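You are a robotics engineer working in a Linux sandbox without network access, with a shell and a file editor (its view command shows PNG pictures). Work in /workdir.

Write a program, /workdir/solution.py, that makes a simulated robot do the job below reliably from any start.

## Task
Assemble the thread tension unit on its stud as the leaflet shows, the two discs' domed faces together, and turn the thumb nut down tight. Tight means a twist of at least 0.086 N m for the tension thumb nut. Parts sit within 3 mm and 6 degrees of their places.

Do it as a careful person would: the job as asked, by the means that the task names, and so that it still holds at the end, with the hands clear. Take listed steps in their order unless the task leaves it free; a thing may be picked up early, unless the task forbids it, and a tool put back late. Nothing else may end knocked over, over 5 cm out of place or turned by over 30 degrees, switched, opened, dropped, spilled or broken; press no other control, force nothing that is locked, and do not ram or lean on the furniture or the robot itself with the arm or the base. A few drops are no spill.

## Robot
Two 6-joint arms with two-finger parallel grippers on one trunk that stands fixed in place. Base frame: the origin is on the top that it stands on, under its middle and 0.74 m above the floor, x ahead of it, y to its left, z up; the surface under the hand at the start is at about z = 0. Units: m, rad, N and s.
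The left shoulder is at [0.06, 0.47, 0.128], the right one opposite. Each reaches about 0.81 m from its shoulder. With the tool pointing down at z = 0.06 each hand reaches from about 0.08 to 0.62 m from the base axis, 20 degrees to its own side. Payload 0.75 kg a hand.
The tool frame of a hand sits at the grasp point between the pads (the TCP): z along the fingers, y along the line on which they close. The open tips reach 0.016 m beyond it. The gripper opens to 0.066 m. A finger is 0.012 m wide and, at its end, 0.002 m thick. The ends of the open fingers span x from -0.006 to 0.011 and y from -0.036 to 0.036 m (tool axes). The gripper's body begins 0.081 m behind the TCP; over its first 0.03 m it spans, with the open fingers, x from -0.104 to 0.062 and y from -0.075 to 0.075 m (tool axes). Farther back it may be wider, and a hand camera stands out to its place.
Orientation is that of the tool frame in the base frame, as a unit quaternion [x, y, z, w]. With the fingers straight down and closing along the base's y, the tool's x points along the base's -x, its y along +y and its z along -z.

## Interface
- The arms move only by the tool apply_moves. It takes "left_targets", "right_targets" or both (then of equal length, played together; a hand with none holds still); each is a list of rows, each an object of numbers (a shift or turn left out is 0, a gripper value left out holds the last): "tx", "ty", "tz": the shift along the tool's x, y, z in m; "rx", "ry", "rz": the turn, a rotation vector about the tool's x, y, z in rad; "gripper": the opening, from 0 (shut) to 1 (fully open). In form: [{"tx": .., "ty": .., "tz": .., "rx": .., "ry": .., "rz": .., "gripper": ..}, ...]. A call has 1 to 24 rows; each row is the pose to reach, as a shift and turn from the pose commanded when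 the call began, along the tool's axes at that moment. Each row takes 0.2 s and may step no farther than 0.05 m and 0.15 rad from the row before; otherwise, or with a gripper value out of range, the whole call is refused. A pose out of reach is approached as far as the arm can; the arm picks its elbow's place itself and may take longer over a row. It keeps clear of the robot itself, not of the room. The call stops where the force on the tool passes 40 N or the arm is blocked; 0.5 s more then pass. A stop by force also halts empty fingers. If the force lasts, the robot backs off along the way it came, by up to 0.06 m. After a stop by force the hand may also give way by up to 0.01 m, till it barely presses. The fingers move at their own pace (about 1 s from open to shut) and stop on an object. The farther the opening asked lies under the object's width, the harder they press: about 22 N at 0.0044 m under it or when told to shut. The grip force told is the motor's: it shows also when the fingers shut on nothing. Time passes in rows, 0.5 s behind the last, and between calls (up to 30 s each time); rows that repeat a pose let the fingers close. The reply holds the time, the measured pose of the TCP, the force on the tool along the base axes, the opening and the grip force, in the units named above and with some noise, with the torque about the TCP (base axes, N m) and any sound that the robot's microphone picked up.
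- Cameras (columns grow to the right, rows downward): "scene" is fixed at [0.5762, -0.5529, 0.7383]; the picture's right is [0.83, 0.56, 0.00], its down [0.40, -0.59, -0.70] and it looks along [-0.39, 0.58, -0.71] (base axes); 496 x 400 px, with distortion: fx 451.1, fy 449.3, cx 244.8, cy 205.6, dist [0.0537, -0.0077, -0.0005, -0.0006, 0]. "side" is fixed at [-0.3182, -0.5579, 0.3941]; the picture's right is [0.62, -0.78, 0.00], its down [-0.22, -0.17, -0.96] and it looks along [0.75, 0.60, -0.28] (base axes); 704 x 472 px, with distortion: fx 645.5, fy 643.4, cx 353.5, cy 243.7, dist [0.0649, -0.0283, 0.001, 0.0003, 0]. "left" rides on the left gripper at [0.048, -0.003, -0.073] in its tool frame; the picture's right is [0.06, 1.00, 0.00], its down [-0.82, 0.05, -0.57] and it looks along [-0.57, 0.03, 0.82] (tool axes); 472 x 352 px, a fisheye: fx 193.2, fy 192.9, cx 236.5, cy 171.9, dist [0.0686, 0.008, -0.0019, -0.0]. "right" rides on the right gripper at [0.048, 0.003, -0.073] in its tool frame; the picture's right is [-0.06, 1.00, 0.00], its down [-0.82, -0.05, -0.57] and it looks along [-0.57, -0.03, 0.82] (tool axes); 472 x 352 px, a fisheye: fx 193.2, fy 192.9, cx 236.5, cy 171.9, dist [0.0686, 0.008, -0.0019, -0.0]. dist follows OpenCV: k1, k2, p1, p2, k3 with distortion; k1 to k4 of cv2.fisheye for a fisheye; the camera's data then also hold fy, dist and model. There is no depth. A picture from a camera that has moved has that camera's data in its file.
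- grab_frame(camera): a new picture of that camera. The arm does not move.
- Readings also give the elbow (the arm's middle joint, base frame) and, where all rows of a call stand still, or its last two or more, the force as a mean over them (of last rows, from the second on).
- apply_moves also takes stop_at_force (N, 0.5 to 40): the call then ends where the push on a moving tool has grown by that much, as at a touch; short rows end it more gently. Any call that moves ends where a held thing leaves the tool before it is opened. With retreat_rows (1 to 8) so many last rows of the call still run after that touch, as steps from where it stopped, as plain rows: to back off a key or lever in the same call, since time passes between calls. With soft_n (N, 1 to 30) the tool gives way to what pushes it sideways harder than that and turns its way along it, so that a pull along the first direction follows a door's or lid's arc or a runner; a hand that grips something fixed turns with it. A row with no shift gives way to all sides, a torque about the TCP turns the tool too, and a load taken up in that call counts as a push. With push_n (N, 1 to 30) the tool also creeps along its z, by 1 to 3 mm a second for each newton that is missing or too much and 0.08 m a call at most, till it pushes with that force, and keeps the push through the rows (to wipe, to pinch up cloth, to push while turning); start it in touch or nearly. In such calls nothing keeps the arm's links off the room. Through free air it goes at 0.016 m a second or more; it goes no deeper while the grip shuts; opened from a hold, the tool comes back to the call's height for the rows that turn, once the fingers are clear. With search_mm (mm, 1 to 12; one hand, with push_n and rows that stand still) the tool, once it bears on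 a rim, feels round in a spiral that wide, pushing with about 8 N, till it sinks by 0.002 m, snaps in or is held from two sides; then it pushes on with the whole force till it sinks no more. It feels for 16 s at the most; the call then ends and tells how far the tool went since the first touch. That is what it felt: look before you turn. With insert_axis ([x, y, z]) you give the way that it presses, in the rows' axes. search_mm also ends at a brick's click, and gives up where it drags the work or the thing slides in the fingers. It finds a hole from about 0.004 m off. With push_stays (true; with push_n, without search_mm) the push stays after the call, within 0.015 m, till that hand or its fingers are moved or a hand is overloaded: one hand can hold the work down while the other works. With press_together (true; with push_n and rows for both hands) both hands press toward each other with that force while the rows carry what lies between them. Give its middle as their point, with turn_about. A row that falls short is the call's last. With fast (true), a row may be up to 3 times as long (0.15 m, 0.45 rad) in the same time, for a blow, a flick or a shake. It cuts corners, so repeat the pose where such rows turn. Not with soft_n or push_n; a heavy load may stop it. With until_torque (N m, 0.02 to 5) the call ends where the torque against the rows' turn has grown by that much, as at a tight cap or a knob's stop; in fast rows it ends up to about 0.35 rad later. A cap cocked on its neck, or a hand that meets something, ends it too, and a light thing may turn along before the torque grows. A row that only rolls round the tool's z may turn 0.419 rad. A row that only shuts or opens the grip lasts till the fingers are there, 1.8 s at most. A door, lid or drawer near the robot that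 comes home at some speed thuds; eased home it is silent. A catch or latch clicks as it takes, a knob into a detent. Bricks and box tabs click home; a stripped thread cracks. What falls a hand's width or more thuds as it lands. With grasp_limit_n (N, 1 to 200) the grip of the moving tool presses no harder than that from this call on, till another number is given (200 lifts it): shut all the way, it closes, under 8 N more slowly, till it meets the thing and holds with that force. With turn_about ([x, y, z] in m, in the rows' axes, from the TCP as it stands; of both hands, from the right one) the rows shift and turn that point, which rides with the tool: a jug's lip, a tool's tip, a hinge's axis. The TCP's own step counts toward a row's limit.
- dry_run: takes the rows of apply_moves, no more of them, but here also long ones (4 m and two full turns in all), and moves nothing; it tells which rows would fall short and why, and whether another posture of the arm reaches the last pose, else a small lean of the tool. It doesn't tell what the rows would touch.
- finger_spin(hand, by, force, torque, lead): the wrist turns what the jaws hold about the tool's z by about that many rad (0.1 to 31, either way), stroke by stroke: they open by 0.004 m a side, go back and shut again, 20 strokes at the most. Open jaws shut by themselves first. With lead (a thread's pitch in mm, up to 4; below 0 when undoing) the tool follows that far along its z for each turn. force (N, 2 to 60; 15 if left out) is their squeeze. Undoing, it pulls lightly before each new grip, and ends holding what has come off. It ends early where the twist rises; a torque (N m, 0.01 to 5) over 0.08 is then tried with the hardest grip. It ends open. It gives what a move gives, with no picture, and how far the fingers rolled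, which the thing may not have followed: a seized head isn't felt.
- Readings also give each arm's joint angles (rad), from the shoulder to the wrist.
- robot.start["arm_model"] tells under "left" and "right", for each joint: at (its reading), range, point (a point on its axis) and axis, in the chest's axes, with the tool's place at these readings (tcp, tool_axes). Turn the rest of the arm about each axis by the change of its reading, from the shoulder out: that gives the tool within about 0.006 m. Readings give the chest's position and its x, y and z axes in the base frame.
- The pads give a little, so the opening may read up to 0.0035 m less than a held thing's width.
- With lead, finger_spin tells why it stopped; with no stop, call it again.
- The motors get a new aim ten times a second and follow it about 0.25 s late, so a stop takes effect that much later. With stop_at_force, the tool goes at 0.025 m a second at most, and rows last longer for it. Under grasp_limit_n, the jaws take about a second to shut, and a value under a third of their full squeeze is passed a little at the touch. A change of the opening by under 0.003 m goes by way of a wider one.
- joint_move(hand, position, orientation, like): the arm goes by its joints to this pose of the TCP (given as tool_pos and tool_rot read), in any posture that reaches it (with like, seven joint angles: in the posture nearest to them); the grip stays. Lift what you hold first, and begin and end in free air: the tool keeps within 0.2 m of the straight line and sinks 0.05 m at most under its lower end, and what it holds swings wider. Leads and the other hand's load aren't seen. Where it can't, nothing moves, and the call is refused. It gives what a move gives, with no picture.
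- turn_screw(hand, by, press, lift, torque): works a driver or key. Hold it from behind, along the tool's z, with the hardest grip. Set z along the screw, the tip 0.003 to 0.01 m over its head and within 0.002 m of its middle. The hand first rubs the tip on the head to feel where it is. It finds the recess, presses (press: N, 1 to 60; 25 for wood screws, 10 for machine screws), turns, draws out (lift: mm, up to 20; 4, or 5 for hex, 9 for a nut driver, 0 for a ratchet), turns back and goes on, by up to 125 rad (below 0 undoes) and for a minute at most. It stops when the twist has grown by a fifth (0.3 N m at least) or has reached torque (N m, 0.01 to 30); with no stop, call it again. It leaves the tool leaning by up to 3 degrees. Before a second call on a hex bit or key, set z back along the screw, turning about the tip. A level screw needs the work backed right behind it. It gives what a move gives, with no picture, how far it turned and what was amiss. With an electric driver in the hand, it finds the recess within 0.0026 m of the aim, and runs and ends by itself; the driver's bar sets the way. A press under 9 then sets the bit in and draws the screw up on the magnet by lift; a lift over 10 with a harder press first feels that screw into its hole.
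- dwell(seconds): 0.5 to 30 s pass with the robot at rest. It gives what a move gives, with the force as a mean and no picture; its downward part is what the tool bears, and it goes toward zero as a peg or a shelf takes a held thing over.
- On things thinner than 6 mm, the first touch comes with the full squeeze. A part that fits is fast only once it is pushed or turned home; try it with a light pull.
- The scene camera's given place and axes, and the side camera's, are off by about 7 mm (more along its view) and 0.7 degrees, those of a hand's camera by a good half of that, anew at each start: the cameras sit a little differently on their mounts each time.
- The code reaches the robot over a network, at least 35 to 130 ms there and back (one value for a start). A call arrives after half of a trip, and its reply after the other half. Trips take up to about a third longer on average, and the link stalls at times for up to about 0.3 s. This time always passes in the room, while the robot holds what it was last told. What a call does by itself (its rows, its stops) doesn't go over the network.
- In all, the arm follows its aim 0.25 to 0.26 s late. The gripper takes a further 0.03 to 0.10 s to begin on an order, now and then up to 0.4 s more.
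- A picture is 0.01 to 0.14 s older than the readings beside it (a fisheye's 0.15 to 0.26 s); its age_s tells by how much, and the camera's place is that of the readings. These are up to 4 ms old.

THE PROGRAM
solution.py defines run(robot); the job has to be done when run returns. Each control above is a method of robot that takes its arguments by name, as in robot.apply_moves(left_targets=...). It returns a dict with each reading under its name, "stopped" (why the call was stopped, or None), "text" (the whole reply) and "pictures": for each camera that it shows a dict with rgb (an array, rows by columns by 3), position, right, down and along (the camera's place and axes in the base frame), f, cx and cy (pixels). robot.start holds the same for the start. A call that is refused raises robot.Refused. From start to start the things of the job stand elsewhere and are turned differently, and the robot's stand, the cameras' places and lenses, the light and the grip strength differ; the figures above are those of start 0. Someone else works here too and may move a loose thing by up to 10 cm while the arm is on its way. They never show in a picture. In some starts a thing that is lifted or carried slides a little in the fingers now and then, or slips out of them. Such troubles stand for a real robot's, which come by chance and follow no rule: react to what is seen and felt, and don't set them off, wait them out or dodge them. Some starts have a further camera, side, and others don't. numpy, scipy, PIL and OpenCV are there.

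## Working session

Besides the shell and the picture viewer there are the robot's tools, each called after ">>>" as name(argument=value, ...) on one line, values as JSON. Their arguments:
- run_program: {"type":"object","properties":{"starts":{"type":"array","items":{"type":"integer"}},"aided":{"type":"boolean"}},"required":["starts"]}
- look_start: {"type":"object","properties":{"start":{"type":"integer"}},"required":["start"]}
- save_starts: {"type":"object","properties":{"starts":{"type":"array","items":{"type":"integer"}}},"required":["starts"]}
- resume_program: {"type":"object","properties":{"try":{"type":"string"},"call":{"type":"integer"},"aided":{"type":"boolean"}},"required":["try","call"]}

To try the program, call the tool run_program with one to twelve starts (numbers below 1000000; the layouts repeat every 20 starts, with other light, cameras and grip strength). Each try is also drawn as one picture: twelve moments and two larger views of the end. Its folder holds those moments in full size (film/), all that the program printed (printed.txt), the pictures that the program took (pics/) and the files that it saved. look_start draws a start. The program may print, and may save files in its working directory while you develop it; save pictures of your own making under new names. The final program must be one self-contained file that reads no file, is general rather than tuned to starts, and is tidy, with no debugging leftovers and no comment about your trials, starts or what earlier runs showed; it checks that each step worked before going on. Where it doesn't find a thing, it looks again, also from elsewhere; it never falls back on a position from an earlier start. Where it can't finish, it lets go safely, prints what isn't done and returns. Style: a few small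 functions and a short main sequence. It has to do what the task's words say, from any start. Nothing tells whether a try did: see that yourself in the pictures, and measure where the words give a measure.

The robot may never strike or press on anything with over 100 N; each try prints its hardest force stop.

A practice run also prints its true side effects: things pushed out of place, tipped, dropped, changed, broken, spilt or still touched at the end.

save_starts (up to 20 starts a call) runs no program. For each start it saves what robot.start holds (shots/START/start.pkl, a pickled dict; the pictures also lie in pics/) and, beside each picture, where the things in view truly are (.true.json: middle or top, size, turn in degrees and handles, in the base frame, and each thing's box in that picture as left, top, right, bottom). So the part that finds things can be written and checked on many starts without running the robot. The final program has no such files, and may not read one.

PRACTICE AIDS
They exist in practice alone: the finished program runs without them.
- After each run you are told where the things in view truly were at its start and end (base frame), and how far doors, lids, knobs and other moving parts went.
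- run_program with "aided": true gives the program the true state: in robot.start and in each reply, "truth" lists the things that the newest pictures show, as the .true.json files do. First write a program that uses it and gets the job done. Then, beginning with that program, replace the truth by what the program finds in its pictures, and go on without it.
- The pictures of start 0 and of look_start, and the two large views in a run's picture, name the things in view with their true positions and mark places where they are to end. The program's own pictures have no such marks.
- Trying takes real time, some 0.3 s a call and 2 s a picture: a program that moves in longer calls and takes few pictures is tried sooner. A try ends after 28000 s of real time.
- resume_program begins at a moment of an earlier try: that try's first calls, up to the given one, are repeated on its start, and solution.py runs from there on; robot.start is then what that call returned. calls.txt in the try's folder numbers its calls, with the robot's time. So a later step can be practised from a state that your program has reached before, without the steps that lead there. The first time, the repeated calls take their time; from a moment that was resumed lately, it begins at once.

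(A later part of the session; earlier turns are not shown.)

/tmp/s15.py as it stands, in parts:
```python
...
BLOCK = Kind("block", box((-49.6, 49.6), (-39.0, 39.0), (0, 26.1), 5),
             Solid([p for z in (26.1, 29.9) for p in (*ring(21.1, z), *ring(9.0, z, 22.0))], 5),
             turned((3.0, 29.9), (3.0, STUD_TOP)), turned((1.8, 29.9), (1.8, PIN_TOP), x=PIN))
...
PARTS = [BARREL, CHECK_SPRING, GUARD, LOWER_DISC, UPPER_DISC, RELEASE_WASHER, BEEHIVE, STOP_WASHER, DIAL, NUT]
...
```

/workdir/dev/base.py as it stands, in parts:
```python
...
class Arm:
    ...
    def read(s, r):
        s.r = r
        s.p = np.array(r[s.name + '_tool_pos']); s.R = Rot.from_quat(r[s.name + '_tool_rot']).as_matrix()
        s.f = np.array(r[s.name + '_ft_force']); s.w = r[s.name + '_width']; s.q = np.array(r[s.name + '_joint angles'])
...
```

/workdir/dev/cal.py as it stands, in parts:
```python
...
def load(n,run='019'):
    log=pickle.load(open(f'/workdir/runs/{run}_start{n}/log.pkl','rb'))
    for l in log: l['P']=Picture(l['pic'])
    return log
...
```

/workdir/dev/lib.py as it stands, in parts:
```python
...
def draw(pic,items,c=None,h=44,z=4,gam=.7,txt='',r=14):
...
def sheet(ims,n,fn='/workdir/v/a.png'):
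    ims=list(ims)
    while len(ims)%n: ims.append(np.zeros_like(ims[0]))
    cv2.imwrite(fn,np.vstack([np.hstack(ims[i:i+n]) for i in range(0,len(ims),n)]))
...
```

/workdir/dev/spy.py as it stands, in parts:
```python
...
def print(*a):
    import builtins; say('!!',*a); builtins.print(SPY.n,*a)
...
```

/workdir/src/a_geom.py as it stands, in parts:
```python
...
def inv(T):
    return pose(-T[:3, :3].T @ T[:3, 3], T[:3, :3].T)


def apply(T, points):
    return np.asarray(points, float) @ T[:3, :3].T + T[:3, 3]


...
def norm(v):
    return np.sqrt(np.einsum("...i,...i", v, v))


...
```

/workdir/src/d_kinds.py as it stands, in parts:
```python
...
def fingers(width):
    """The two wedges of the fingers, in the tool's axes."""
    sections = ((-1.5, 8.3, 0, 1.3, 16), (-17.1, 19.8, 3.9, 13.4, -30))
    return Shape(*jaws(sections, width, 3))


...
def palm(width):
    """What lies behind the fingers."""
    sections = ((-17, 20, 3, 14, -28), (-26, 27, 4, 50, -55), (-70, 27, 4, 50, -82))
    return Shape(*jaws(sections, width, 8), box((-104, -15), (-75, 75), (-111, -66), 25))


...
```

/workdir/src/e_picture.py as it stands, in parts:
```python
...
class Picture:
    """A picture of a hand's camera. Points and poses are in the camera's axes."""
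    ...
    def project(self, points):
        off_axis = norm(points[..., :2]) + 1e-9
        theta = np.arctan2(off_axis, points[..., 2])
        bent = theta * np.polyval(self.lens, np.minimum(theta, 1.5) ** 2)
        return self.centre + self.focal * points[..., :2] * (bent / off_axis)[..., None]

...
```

```bash
cd /workdir; awk 'NR%4==0' /tmp/load.txt | tr '\n' ' '; echo; cat runs/021_start6/trace.txt | cut -c1-200; echo; cat runs/021_start5/trace.txt | cut -c1-250
```

```text
19:30:08 0.81 19:32:08 0.75 19:34:09 0.89 19:36:09 0.92 19:38:09 0.57 19:40:09 0.48 19:42:09 0.59 19:44:09 0.22 19:46:09 0.11 19:48:09 0.27 19:50:09 0.19 
  34 block found [415, 3, 14] y-92 t5 T[424, -5, 64] y-92 t0
  57 calib [array([-0.6,  0.4, -0.2, -1.2,  1.9,  2.6,  0.9, -1.6,  2.1]), array([ 1.6, -0.7,  0.9, -3.4,  1.7,  0. ,  3.4,  1.6,  2.9])]
  57 survey: spots [[90, -386], [144, 84], [160, -174], [230, 392], [236, -70], [250, -314], [250, -238], [254, -158], [256, 66], [256, 200], [258, 276], [278, 390], [340, -170], [346, 132], [348, 214
  74 drawn [390, 25, 12] y-92 t0 T[403, 33, 64] y-92 t0
  74 == spring barrel cpu 19 real 143
  84   #29 examined [ 160. -174.] [('spring barrel', [162.0, -165.0, 17.0], 133, 'T[169, -157, 10] y-160 t134')]
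  86   pick right grip (0, 5.5, 25) lean 130 tool t4 q [ 1.2  0.3  1.9 -0.   1.   1.2]
  96   #32 closed w24.7
  98    #33 advance held [-1.1 -0.   7.8] swing 130 w24.7 at t134 T[169, -155, 33] y-162 t135
  98   handover right
 102    #34 hand_over held [-1.  -0.   7.7] swing 130 w24.7 at t68 T[298, 18, 220] y-34 t70
 104   pick left grip (0, 5.5, 25) lean 0 tool t68 q [-0.7  0.4  1.5 -1.2  1.2 -1.2]
 114   #37 closed w24.5
 120    #38 advance held [-0.3  0.3 22.9] swing -2 w24.5 at t70 T[298, 19, 219] y-34 t70
 123    #39 fit     held [-0.5  0.3 23.1] swing -2 w24.5 rel [  0.7   1.3 140.5] tilt 4 Trel[2, -1, 140] t3
 129    #40 thread  held [-0.6  0.3 23.2] swing -2 w24.5 rel [ -0.1  -0.1 110.1] tilt 0 Trel[1, -1, 110] t1
 131    #41 thread  held [-0.6  0.3 23.2] swing -2 w24.5 rel [-0.6 -0.9 99. ] tilt 2 Trel[0, 0, 99] t2
 136   #42 SEAT [-0.1  0.2 31. ] Trel[1, 0, 31] t0 want 31 T[403, 33, 64] y-92 t0
 136 == check spring cpu 52 real 298
 146   #45 examined [346. 132.] [('lower disc', [346.0, 134.0, 22.0], 0, 'T[355, 140, 23] y-90 t0')]
 156   #48 examined [256. 200.] [('check spring', [266.0, 199.0, 25.0], 0, 'T[274, 205, 25] y0 t0')]
 158   pick left grip (0, 5.5, 15) lean 0 tool t0 q [-0.9  0.3  1.9  0.   1.  -1. ]
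 164   #51 closed w14.7
 166    #52 advance held [ 3.1  0.3 16.6] swing 2 w14.7 at t1 T[274, 205, 51] y0 t0
 168    #53 fit     held [ 3.2  0.3 16.6] swing 2 w14.7 rel [ -0.9   1.4 140.8] tilt 5 Trel[1, -8, 142] t3
 172    #54 thread  held [ 3.3  0.2 16.7] swing 3 w14.7 rel [ -0.    0.3 110.2] tilt 3 Trel[0, -9, 111] t2
 174    #55 thread  held [ 3.3  0.3 16.7] swing 3 w14.7 rel [-0.3 -0.1 99.1] tilt 2 Trel[0, -9, 100] t1
 176    #56 fit     held [ 3.3  0.2 16.7] swing 3 w14.7 rel [-1.  -1.2 62.1] tilt 0 Trel[-1, -8, 63] t3
 182    #57 thread  held [ 3.3  0.2 16.7] swing 3 w14.7 rel [ 0.7 -0.3 59.3] tilt 1 Trel[0, -10, 60] t3
 186    #58 thread  held [ 5.   0.3 15.8] swing -4 w14.7 rel [-2.1 -0.9 49.4] tilt 7 Trel[-1, -9, 49] t3
 193    #59 thread  held [ 5.1  0.3 15.6] swing -3 w14.7 rel [-0.1 -0.3 55.8] tilt 0 Trel[-1, -10, 56] t5
 196    #60 thread  held [ 5.1  0.3 15.6] swing -3 w14.7 rel [-0.9 -0.4 48.7] tilt 1 Trel[-1, -9, 49] t5
 200    #61 thread  held [ 6.6  0.2 14.1] swing -15 w14.7 rel [-1.8  0.4 58.3] tilt 12 Trel[0, -10, 57] t4
 204    #62 thread  held [ 6.6  0.2 14.1] swing -15 w14.7 rel [-1.7 -0.  49.4] tilt 12 Trel[0, -10, 49] t4
 211    #63 thread  held [ 6.6  0.3 14.1] swing -15 w14.7 rel [-0.7 -1.  53.8] tilt 1 Trel[-1, -10, 55] t16
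 219       wiggle 1.4 6.4
 220       wiggle 2.0 1.6
 221    #64 thread  held [ 6.3  0.4 12.7] swing -5 w14.7 rel [-1.4  0.8 47.6] tilt 9 Trel[0, -10, 47] t11
 226   #65 SEAT [-0.3  0.3 41.4] Trel[0, -10, 41] t0 want 41 T[403, 33, 64] y-92 t0
 226 == thread guard cpu 103 real 497
 237   #68 examined [236. -70.] [('thumb nut', [240.0, -61.0, 23.0], 0, 'T[248, -58, 19] y-171 t0')]
 248   #71 examined [258. 276.] []
 258   #74 examined [410. 392.] [('release washer', [410.0, 383.0, 14.0], 69, 'T[265, -145, 23] y-90 t0')]
 270   #77 examined [ 494. -146.] []
 280   #80 examined [ 254. -158.] [('release washer', [259.0, -148.0, 27.0], 0, 'T[265, -145, 23] y-90 t0')]
 290   #83 examined [ 250. -238.] []
 301   #86 examined [144.  84.] [('thread guard', [145.0, 81.0, 7.0], 0, 'T[154, 86, 7] y32 t0')]
 303   pick left grip (28.7, 6, 12) lean 0 tool t0 q [-1.3  0.4  1.7  0.   1.  -1.9]
 314   #89 closed w11.2
 316    #90 advance held [31.9  0.1 18. ] swing 1 w11.2 at t1 T[154, 85, 31] y31 t0
 319    #91 fit     held [31.9  0.2 17.8] swing 1 w11.2 rel [  1.5   3.3 138. ] tilt 10 Trel[2, -8, 140] t9
 325    #92 thread  held [31.9  0.2 17.7] swing 2 w11.2 rel [ -0.    0.8 111.6] tilt 6 Trel[0, -7, 114] t5
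 330    #93 thread  held [32.3 -0.2 15.6] swing -1 w11.2 rel [-0.7 -1.  96.1] tilt 3 Trel[-1, -7, 96] t3
 332    #94 fit     held [32.3 -0.1 11.8] swing -8 w11.2 rel [ 0.  -0.  75.2] tilt 7 Trel[0, -8, 74] t6
 337    #95 thread  held [32.3 -0.1 11.8] swing -8 w11.2 rel [ 0.1  0.5 64.2] tilt 0 Trel[1, -8, 64] t1
 339       wiggle 1.4 2.7
 340    #96 thread  held [32.3 -0.1 11.7] swing -8 w11.2 rel [-0.7  0.2 53.9] tilt 1 Trel[1, -7, 54] t2
 345   #97 SEAT [-0.2 -0.1 48.8] Trel[0, -7, 50] t0 want 49.5 T[403, 33, 64] y-92 t0
 345 == lower disc cpu 284 real 917
 347   pick left grip (0, 0.8, 30) lean 0 tool t1 q [-0.9  0.6  1.4  0.   1.1  0.1]
 353   #100 closed w28.5
 355    #101 advance held [ 3.1  0.2 11.4] swing 1 w28.5 at t1 T[354, 140, 45] y-90 t0
 357    #102 fit     held [ 3.2  0.1 11.4] swing 1 w28.5 rel [  0.6  -0.5 139.6] tilt 2 Trel[0, -1, 140] t3
 363    #103 thread  held [ 3.2  0.1 11.4] swing 0 w28.5 rel [ -0.3   1.2 111.4] tilt 0 Trel[1, 0, 112] t1
 366       wiggle 1.4 0.4
 367    #104 thread  held [ 3.2  0.1 11.3] swing -0 w28.5 rel [ 0.6 -0.2 94.4] tilt 2 Trel[0, -1, 95] t2
 372   #105 SEAT [-0.2  0.2 51. ] Trel[1, 0, 51] t0 want 51 T[403, 33, 64] y-92 t0
 372 == upper disc cpu 287 real 959
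 382   #108 examined [348. 214.] [('upper disc', [348.0, 216.0, 22.0], 0, 'T[355, 220, 23] y-90 t180')]
 384   pick left grip (0, 3, 30) lean 0 tool t0 q [-0.7  0.4  1.7  0.   1.  -0. ]
 392   #111 closed w28.9
 394    #112 advance held [ 4.1 -0.  14.9] swing 0 w28.9 at t0 T[355, 219, 47] y-90 t180
 396    #113 fit     held [ 4.1 -0.  14.9] swing 0 w28.9 rel [  0.1   1.5 135.9] tilt 4 Trel[2, 0, 136] t176
 399    #114 thread  held [ 4.1 -0.  14.9] swing 0 w28.9 rel [  0.2   0.6 108.8] tilt 0 Trel[1, 0, 109] t180
 404    #115 thread  held [ 4.   0.  14.9] swing 0 w28.9 rel [ 0.3 -0.6 98.8] tilt 2 Trel[0, -1, 99] t178
 409   #116 SEAT [-0.2  0.2 55. ] Trel[1, 0, 55] t180 want 55 T[403, 33, 64] y-92 t0
 409 == release washer cpu 298 real 1024
 412   pick right grip (0, 2, 21) lean 10 tool t10 q [ 1.   0.5  1.5  0.1  1.3 -0. ]
 422   #119 closed w20.4
 424    #120 advance held [ 2.6 -0.3 13.2] swing 10 w20.4 at t0 T[266, -144, 46] y-90 t0
 427    #121 fit     held [ 2.8 -0.2 13.2] swing 11 w20.4 rel [ -0.8   1.1 133.1] tilt 3 Trel[1, 0, 133] t5
 435    #122 thread  held [ 2.8 -0.  12.8] swing 19 w20.4 rel [  0.5   0.4 103.8] tilt 8 Trel[0, 0, 104] t2
 438    #123 thread  held [ 2.9 -0.1 12.7] swing 19 w20.4 rel [  0.5   0.6 108. ] tilt 1 Trel[0, -1, 108] t10
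 442       wiggle 1.4 -2.8
 443    #124 thread  held [ 2.9 -0.1 12.6] swing 19 w20.4 rel [ 0.2  0.9 97.5] tilt 2 Trel[1, -1, 98] t9
 449   #125 SEAT [-0.2  0.1 59.9] Trel[0, 0, 59] t0 want 59 T[403, 33, 64] y-92 t0
 449 == beehive spring cpu 302 real 1091
 459   #128 examined [  90. -386.] []
 472   #131 examined [256.  66.] [('beehive spring', [258.0, 68.0, 19.0], 0, 'T[266, 72, 19] y-137 t0')]
 475   pick left grip (0, 1.5, 20) lean 0 tool t0 q [-1.1  0.6  1.4  0.   1.1 -0.1]
 485   #134 closed w19.2
 487    #135 advance held [ 3.4  0.  16. ] swing 0 w19.2 at t0 T[266, 71, 41] y-137 t0
 490    #136 fit     held [ 3.4  0.  16. ] swing 0 w19.2 rel [ -1.7   2.1 137.1] tilt 4 Trel[2, 2, 137] t3
 492    #137 thread  held [ 3.4  0.  15.9] swing 0 w19.2 rel [  0.3  -0.3 109.9] tilt 0 Trel[0, 0, 110] t1
 498    #138 thread  held [ 3.3  0.  15.9] swing 1 w19.2 rel [ -0.1  -0.1 100.4] tilt 0 Trel[0, 0, 100] t1
 504   #139 SEAT [ 0.1  0.1 63.6] Trel[1, 0, 63] t0 want 63 T[403, 33, 64] y-92 t0
 504 == stop washer cpu 323 real 1202
 515   #142 examined [ 250. -314.] [('stop washer', [260.0, -301.0, 26.0], 0, 'T[265, -300, 23] y-90 t0')]
 517   pick right grip (0, 2, 18) lean 10 tool t10 q [ 0.7  0.1  1.9  0.   1.3 -0.1]
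 533 !! Trying again: the fingers did not get hold of the stop washer.
 534   pick right grip (0, 2, 18) lean 10 tool t10 q [ 0.7  0.1  1.9  0.   1.3 -0.1]
 550 !! Trying again: the fingers did not get hold of the stop washer.
 551   pick right grip (0, 2, 18) lean 10 tool t9 q [ 0.7  0.1  1.9  0.1  1.3 -0.1]
 567 !! Trying again: the fingers did not get hold of the stop washer.
 568   pick right grip (0, 2, 18) lean 10 tool t9 q [ 0.7  0.1  1.9  0.   1.2 -0.1]
 584 !! Trying again: the fingers did not get hold of the stop washer.
 585   pick right grip (0, 2, 18) lean 10 tool t8 q [ 0.7  0.1  1.9  0.   1.2 -0.1]
 601 !! Trying again: the fingers did not get hold of the stop washer.
 602   pick right grip (0, 2, 18) lean 20 tool t18 q [0.7 0.2 1.8 0.1 1.4 0.1]
 618 !! Trying again: the fingers did not get hold of the stop washer.
 618 !! Not finished: the stop washer could not be fitted.
 619 end cpu 333 real 1314

  35 block found [446, 7, 14] y-93 t6 T[449, 12, 64] y-94 t0
  46 !! Not finished: the left camera does not make out the block.
  47 end cpu 13 real 88
```

```bash
cd /workdir; tail -n +4 runs/021_start12/trace.txt | cut -c1-170 | head -52; echo;  tail -n +4 runs/021_start11/trace.txt | cut -c1-170 | head -20
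```

```text
  60 drawn [251, 32, 12] y88 t0 T[256, 31, 64] y88 t0
  60 == spring barrel cpu 16 real 116
  69   #27 examined [ 268. -298.] [('stop washer', [268.0, -299.0, 22.0], 0, 'T[265, -300, 23] y-90 t0')]
  80   #30 examined [380.  16.] [('spring barrel', [379.0, 14.0, 20.0], 0, 'T[383, 14, 21] y122 t0')]
  82   pick left grip (0, 5.5, 25) lean 0 tool t0 q [-0.9  1.   0.7 -0.   1.5  0.1]
  93   #33 closed w24.9
  95    #34 advance held [ 3.5  0.  16.2] swing -0 w24.9 at t1 T[383, 15, 40] y123 t1
  97    #35 fit     held [ 3.5  0.  16.2] swing -0 w24.9 rel [  0.7   0.8 134.3] tilt 1 Trel[-1, 1, 134] t0
  99    #36 thread  held [ 3.5  0.  16.1] swing -1 w24.9 rel [  0.8  -0.5 109.4] tilt 1 Trel[1, 1, 109] t1
 107    #37 thread  held [ 3.5  0.  16.1] swing -0 w24.9 rel [ -0.1  -0.4 100.2] tilt 1 Trel[1, 0, 100] t1
 112   #38 SEAT [-0.  -0.1 30.9] Trel[0, 0, 31] t0 want 31 T[256, 31, 64] y88 t0
 112 == check spring cpu 36 real 222
 122   #41 examined [262. 206.] [('check spring', [272.0, 205.0, 26.0], 0, 'T[274, 205, 25] y0 t0')]
 124   pick left grip (0, 5.5, 15) lean 0 tool t0 q [-0.9  0.2  1.9 -0.   1.  -0.9]
 130   #44 closed w14.6
 132    #45 advance held [ 2.7 -0.5 17.2] swing 3 w14.6 at t3 T[274, 206, 50] y-1 t1
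 135    #46 fit     held [ 1.3  0.3 18.8] swing 2 w14.6 rel [  0.2   0.7 136.9] tilt 3 Trel[0, 8, 139] t4
 137    #47 thread  held [ 1.3  0.3 18.9] swing 2 w14.6 rel [ -0.4  -0.  109. ] tilt 0 Trel[1, 7, 111] t3
 143       wiggle 1.4 0.7
 144    #48 thread  held [ 1.3  0.4 19. ] swing 2 w14.6 rel [ 1.   0.7 98.4] tilt 1 Trel[0, 8, 101] t2
 146    #49 fit     held [ 1.3  0.4 19. ] swing 2 w14.6 rel [-0.4 -0.1 65.6] tilt 0 Trel[1, 7, 68] t3
 149    #50 thread  held [ 1.3  0.4 18.9] swing 2 w14.6 rel [-0.9  0.8 57.9] tilt 0 Trel[0, 6, 60] t2
 153       wiggle 1.4 4.9
 154       wiggle 2.0 5.5
 155    #51 thread  held [ 3.5  0.2 18.8] swing 1 w14.7 rel [-2.8 -0.5 49.4] tilt 1 Trel[0, 7, 53] t4
 159    #52 thread  held [ 3.  -0.3 18.8] swing 8 w14.7 rel [-0.6  0.5 57.7] tilt 7 Trel[-1, 8, 61] t4
 163    #53 thread  held [ 4.8  0.2 17.8] swing -12 w14.7 rel [-1.3  0.4 50.4] tilt 13 Trel[-1, 9, 53] t5
 170    #54 thread  held [ 5.6  0.6 17.5] swing -12 w14.7 rel [-2.4  0.2 58.6] tilt 1 Trel[0, 7, 63] t18
 178       wiggle 1.4 0.6
 179    #55 thread  held [ 4.8 -0.2 17.9] swing -13 w14.7 rel [-1.3 -0.2 46.2] tilt 1 Trel[1, 8, 51] t19
 185   #56 SEAT [ 0.1  0.5 40.1] Trel[0, 8, 48] t24 want 41 T[256, 31, 64] y88 t0
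 185 == thread guard cpu 77 real 379
 195   #59 examined [408. 292.] [('thread guard', [408.0, 288.0, 18.0], 0, 'T[410, 288, 19] y-124 t0')]
 198   pick left grip (28.7, 6, 12) lean 0 tool t0 q [-0.5  0.4  1.6 -0.   1.1  1.6]
 205   #62 closed w11.2
 207    #63 advance held [31.9  0.3 16.9] swing 0 w11.2 at t1 T[411, 287, 43] y-124 t0
 211    #64 fit     held [31.8  0.4 17.1] swing 0 w11.2 rel [  1.    1.2 137. ] tilt 0 Trel[-1, 8, 136] t2
 213    #65 thread  held [31.8  0.5 17.2] swing 0 w11.2 rel [  0.8  -0.  109. ] tilt 0 Trel[0, 8, 108] t2
 219    #66 thread  held [31.8  0.5 17.3] swing 0 w11.2 rel [-0.2  0.1 99.5] tilt 1 Trel[0, 7, 100] t3
 221    #67 fit     held [29.8  0.5  1.4] swing -29 w11.2 rel [-0.4 -0.3 94.2] tilt 30 Trel[1, 9, 90] t30
 227    #68 thread  held [ 21.1   0.4 -11.8] swing -66 w11.2 rel [-2.1  0.2 94.2] tilt 39 Trel[0, 9, 88] t33
 235       wiggle 1.4 35.9
 236       wiggle 2.0 29.8
 237    STOP stopped in row 10 (left hand): the force on the tool passed its limit at 41 N (the readings are from after the stop); the commanded pose is now the measured 
 237 !! Trying again: the left arm was stopped: stopped in row 10 (left hand): the force on the tool passed its limit at 41 N (the readings are from after the stop); the 
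 238    #69 advance held [ 20.8   0.2 -11.3] swing -67 w11.3 rel [-1.4 -0.1 93.5] tilt 39 Trel[0, 10, 88] t32
 238 !! Trying again: there is no place to set the thread guard down.
 239    #70 advance held [ 21.    0.2 -11.3] swing -70 w11.3 rel [-1.6 -0.1 93.4] tilt 42 Trel[0, 9, 88] t32
 239 !! Trying again: there is no place to set the thread guard down.
 240    #71 advance held [ 19.    2.4 -12. ] swing -65 w11.3 rel [-0.2  2.3 95.1] tilt 37 Trel[0, 9, 90] t32
 240 !! Trying again: there is no place to set the thread guard down.
 241    #72 advance held [ 17.9   1.8 -11.1] swing -63 w11.3 rel [ 1.1  1.7 94.8] tilt 35 Trel[0, 9, 90] t32

  59 drawn [203, -222, 12] y8 t0 T[208, -216, 64] y8 t0
  59 == spring barrel cpu 16 real 112
  68   #27 examined [392. 296.] [('spring barrel', [392.0, 295.0, 22.0], 0, 'T[381, 307, 21] y-112 t0')]
  70   pick left grip (0, 5.5, 25) lean 40 tool t40 q [-0.8  0.7  1.3  0.5  1.6  0.7]
  80   #30 closed w24.3
  82    #31 advance held [-0.6  0.2 21.6] swing 38 w24.3 at t2 T[381, 307, 44] y-112 t0
  85    #32 fit     held [-0.5  0.3 21.6] swing 38 w24.1 rel [  0.2   0.7 144. ] tilt 5 Trel[-1, 3, 148] t3
  90    #33 thread  held [-0.5  0.4 21.5] swing 38 w24.5 rel [  0.1   0.8 107.9] tilt 2 Trel[-1, 2, 112] t1
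  98    #34 thread  held [-0.4  0.5 21.5] swing 38 w24.1 rel [-1.   0.4 99.2] tilt 2 Trel[-2, 1, 103] t1
 105   #35 SEAT [ 0.3 -0.  30.7] Trel[0, 0, 31] t0 want 31 T[208, -216, 64] y8 t0
 105 == check spring cpu 29 real 210
 115   #38 examined [274. 198.] [('check spring', [283.0, 194.0, 27.0], 0, 'T[274, 205, 25] y0 t0')]
 117   pick left grip (0, 5.5, 15) lean 0 tool t0 q [-0.9  0.3  1.8  0.   1.1 -0.9]
 124   #41 closed w14.6
 126    #42 advance held [ 3.5  0.9 19.6] swing 1 w14.6 at t1 T[274, 205, 50] y0 t0
 126 !! Trying again: there is no place to set the check spring down.
 127    #43 advance held [ 3.5  0.8 19.4] swing 0 w14.6 at t1 T[274, 205, 51] y0 t0
 127 !! Trying again: there is no place to set the check spring down.
 128    #44 advance held [ 3.5  0.8 19.4] swing -0 w14.6 at t1 T[275, 204, 51] y0 t0
 128 !! Trying again: there is no place to set the check spring down.
```

```bash
cd /workdir; cat > dev/v4.py <<'E'
exec(open('/workdir/dev/lib.py').read())
KN={k.name:k for k in [BLOCK]+PARTS}
def shot_of(i,l,h=70,z=2.5,c=None,only=None,over=True):
    pic=Picture(l['pic']); V=inv(l['cam']); w=round(l['w']); fs=[(fingers(w),V@l['tool']),(palm(w),V@l['tool'])]
    items=[(KN[n].shape,V@T,fs+[(KN[m].shape,V@U) for m,(U,hh) in l['things'].items() if m!=n and (hh or m=='block')]) for n,(T,hd) in l['things'].items() if (only is None or n in only) and norm((V@T)[:3,3])<400]
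    if c is None: c=pic.project(apply(V@l['tool'],[8,0,18]))
    elif isinstance(c,str): c=pic.project(apply(V@l['things'][c][0],KN[c].middle))
    return draw(pic,items if over else [],c=np.array(c,float),h=h,z=z,txt=f"{i} {l['tag']}",r=11)
if __name__=='__main__':
    # run, indices, halfsize, [x], [centre kind]
    log=pickle.load(open(f'/workdir/runs/{sys.argv[1]}/log.pkl','rb')); sel=[]
    for a in sys.argv[2].split(','):
        b=list(map(int,a.split('-'))); sel+=range(b[0],b[-1]+1)
    h=float(sys.argv[3]); mode=sys.argv[4] if len(sys.argv)>4 else 'o'; c=sys.argv[5] if len(sys.argv)>5 else None
    ims=[shot_of(i,log[i],h,160/h,over=m=='o',c=c) for m in mode for i in sel]
    sheet(ims,min(5,len(sel)),'/workdir/v/'+(sys.argv[6] if len(sys.argv)>6 else 'a')+'.png')
E
python3 dev/v4.py 021_start6 143-147 45 ox "stop washer" a; python3 dev/v4.py 021_start12 45,46,50,51,56 45 ox "check spring" b; python3 dev/v4.py 021_start5 15-19 130 o block c; python3 - <<'E'
import pickle,numpy as np
np.set_printoptions(precision=1,suppress=True)
log=pickle.load(open('/workdir/runs/021_start6/log.pkl','rb'))
for i in range(140,150):
    l=log[i]; print(i,l['tag'],l['tool'][:3,3],l['things'].get('stop washer',[np.eye(4)])[0][:3,3],l['w'],l['shares'])
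log=pickle.load(open('/workdir/runs/021_start5/log.pkl','rb'))
for i in range(14,len(log)): print(i,log[i]['shares'],log[i]['things'].get('block',[np.eye(4)])[0][:3,3])
E
```

```text
140 examine<find<advance [ 253.2 -307.   110.5] [0. 0. 0.] 65.5 {}
141 examine<find<advance [ 244.8 -307.2  112.1] [0. 0. 0.] 65.5 {'block': None}
142 examine [ 253.1 -313.5  108.7] [ 260.2 -301.4   24.2] 65.5 {}
143 close_on<pick<advance [ 267.8 -289.2  107.8] [ 259.6 -302.3   23.5] 28.299999999999997 {'block': None, 'stop washer': 0.77}
144 close_on<pick<advance [ 263.7 -294.9   84. ] [ 260.  -302.2   22.5] 28.299999999999997 {'block': None, 'stop washer': 0.84}
145 close_on<pick<advance [ 262.6 -294.4   75.9] [ 260.2 -302.    22. ] 28.299999999999997 {'block': None, 'stop washer': 0.83}
146 close_on<pick<advance [ 266.6 -291.9  104.1] [ 259.5 -302.4   21.6] 29.0 {'block': None, 'stop washer': 0.84}
147 close_on<pick<advance [ 262.9 -292.5   82.9] [ 259.9 -302.    21.4] 29.0 {'block': None, 'stop washer': 0.81}
148 close_on<pick<advance [ 264.  -294.7   74.8] [ 260.1 -301.9   21.2] 29.0 {'block': None, 'stop washer': 0.87}
149 close_on<pick<advance [ 266.8 -292.   103.8] [ 259.3 -302.4   21. ] 28.8 {'block': None, 'stop washer': 0.83}
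14 {} [0. 0. 0.]
15 {'block': 0.73} [444.9   7.3  10.3]
16 {'block': None} [444.9   7.3  10.3]
17 {'block': None} [444.9   7.3  10.3]
18 {'block': None} [444.9   7.3  10.3]
19 {'block': 0.64} [449.7  11.1  10.3]
```

View /workdir/v/a.png

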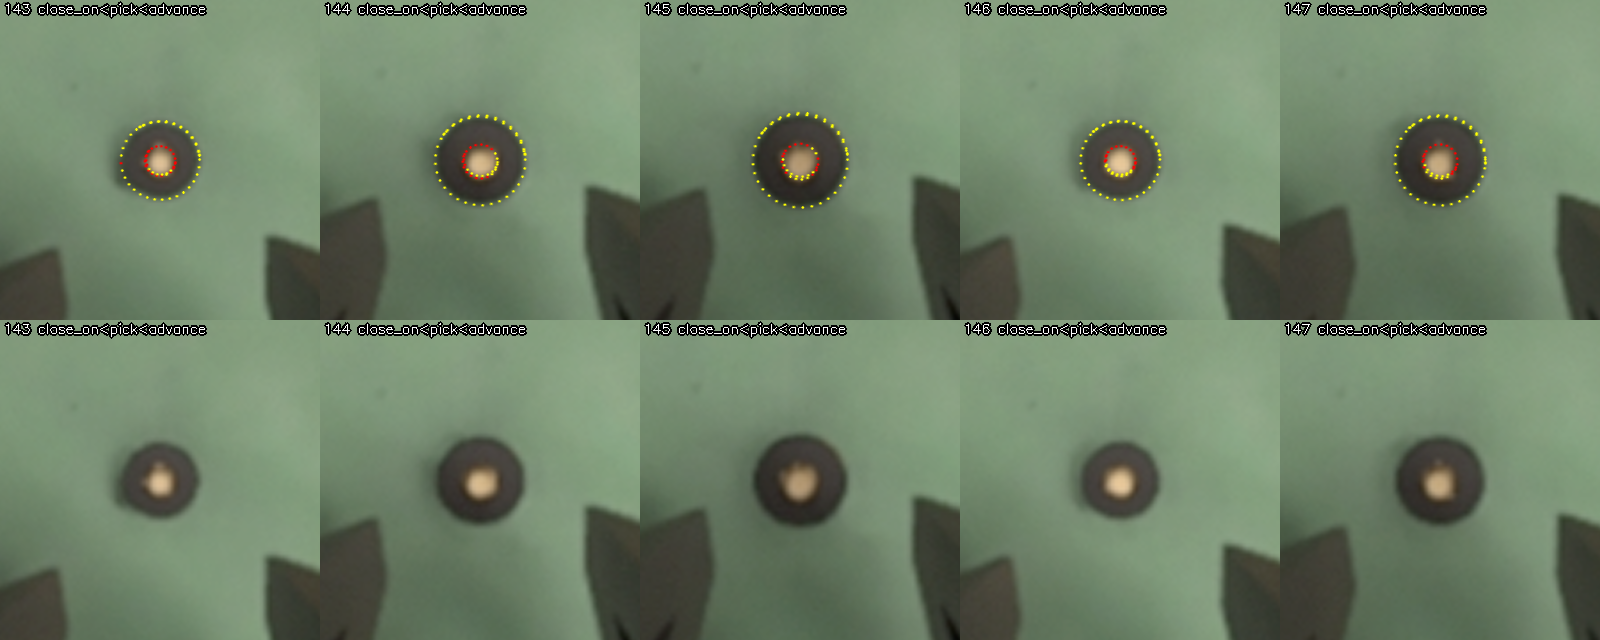

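View /workdir/v/b.png

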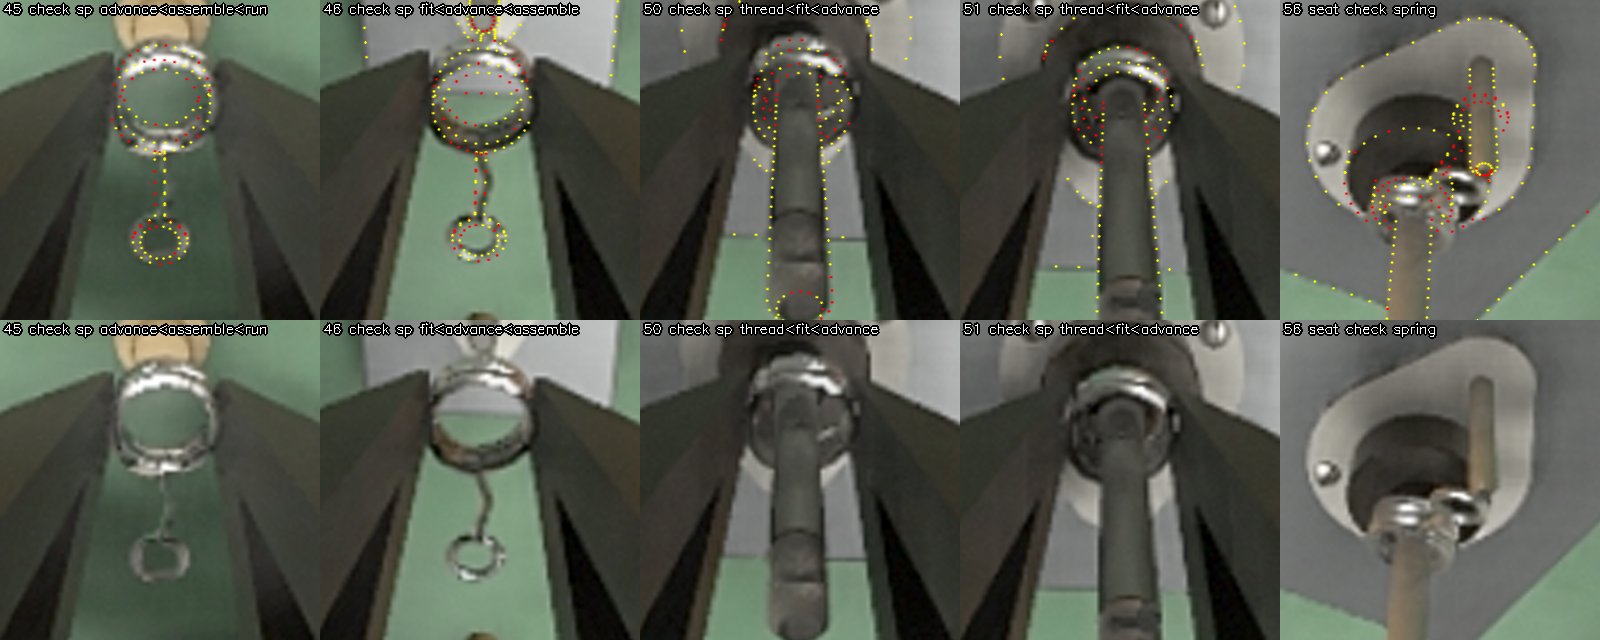

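View /workdir/v/c.png

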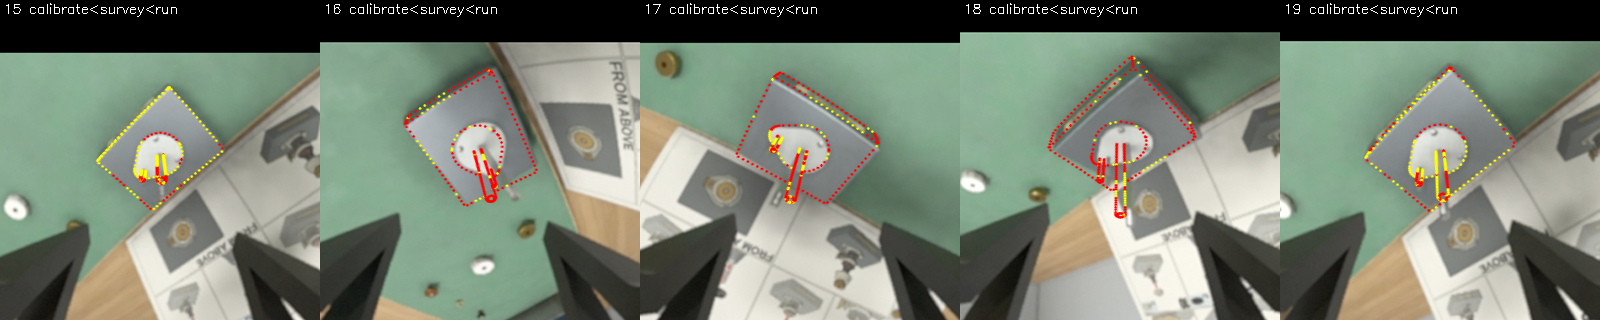

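```bash
cd /workdir; sed -n '449,462p' runs/021_start6/calls.txt | cut -c1-260; python3 - <<'E'
import pickle,numpy as np
np.set_printoptions(precision=1,suppress=True)
log=pickle.load(open('/workdir/runs/021_start6/log.pkl','rb'))
for i in list(range(124,130))+[140]:
    l=log[i]; print(i,l['n'],l['tag'],l['arm'],l['tool'][:3,3],l['reading'])
E
grep -n -i "short" runs/021_start*/calls.txt | head -5 | cut -c1-300
```

```text
449 1124.1 s grab_frame
450 1125.7 s apply_moves
451 1130.7 s apply_moves
452 1130.8 s grab_frame
453 1136.3 s apply_moves
454 1140.2 s apply_moves
455 1140.3 s grab_frame
456 1145.9 s apply_moves
457 1151.3 s apply_moves
458 1156.7 s apply_moves
459 1156.7 s grab_frame
460 1173.1 s apply_moves
461 1175.8 s apply_moves
462 1180.1 s apply_moves
124 443 release  thread<fit<advance right [397.   23.2 120.3] [0.9 0.9 0.6 0.3 1.3 2.5]
125 449 seat release washer right [396.   32.2 119.9] [1.  0.8 0.9 0.1 1.  0. ]
126 452 examine<find<advance right [  87.4 -396.7  129.2] [ 1.1 -1.1  2.5  0.1  1.5 -0.1]
127 455 examine<find<advance right [  88.6 -381.3  113.2] [ 1.5 -0.4  2.3 -0.1  1.6  2.9]
128 459 examine right [ 120.1 -390.2  167.4] [ 0.4 -0.5  2.2  0.3  1.7 -2.5]
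129 463 examine<find<advance left [256.5  60.5  71.3] [-1.1  0.5  1.6  0.   0.8 -0.1]
140 508 examine<find<advance right [ 253.2 -307.   110.5] [ 0.7 -0.2  2.2  0.1  0.9  0. ]
```

```bash
cd /workdir; ls; ls dev src runs; wc -l src/*.py; cat dev/mk.sh
```

```text
__pycache__
dev
pics
runs
shots
solution.py
src
src_old1
start0
tab.py
v
dev:
ba.py
ba0.pkl
ba2.py
ba3.py
base.py
cal.py
cam.py
dims.json
dims.pkl
e1.py
e2.py
e3.py
e4.py
e5.py
exp_head.py
finger.py
fit0.py
idt.py
init.pkl
kin0.py
kinds.tpl
last.sh
lib.py
mk.sh
pl.py
r0.py
r1.py
r2.py
r3.py
resume.py
spy.py
sv.py
t1.py
t2.py
t3.py
t4.py
t5.py
t6.py
t7.py
t8.py
v1.py
v2.py
v3.py
v4.py
v5.py

runs:
002_start6
003_start0
004_start5
005_start0
006_start0
007_start0
008_start0
008_start9
009_start0
010_start2
011_start2
012_start2
013_start2
014_start2
015_start2
016_start2
017_start2
018_start2
019_start101
019_start103
019_start105
019_start106
019_start110
019_start115
019_start117
019_start118
021_start11
021_start12
021_start5
021_start6

src:
a_geom.py
b_arm.py
c_shape.py
d_kinds.py
e_picture.py
f_map.py
g_search.py
h_job.py
i_hands.py
j_job.py
   80 src/a_geom.py
  192 src/b_arm.py
   83 src/c_shape.py
   75 src/d_kinds.py
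  142 src/e_picture.py
  118 src/f_map.py
  117 src/g_search.py
  167 src/h_job.py
  181 src/i_hands.py
  204 src/j_job.py
 1359 total
#!/bin/bash
cd /workdir; cat src/[a-y]*.py dev/exp_head.py dev/spy.py "$@" > solution.py; python3 -m py_compile solution.py
```

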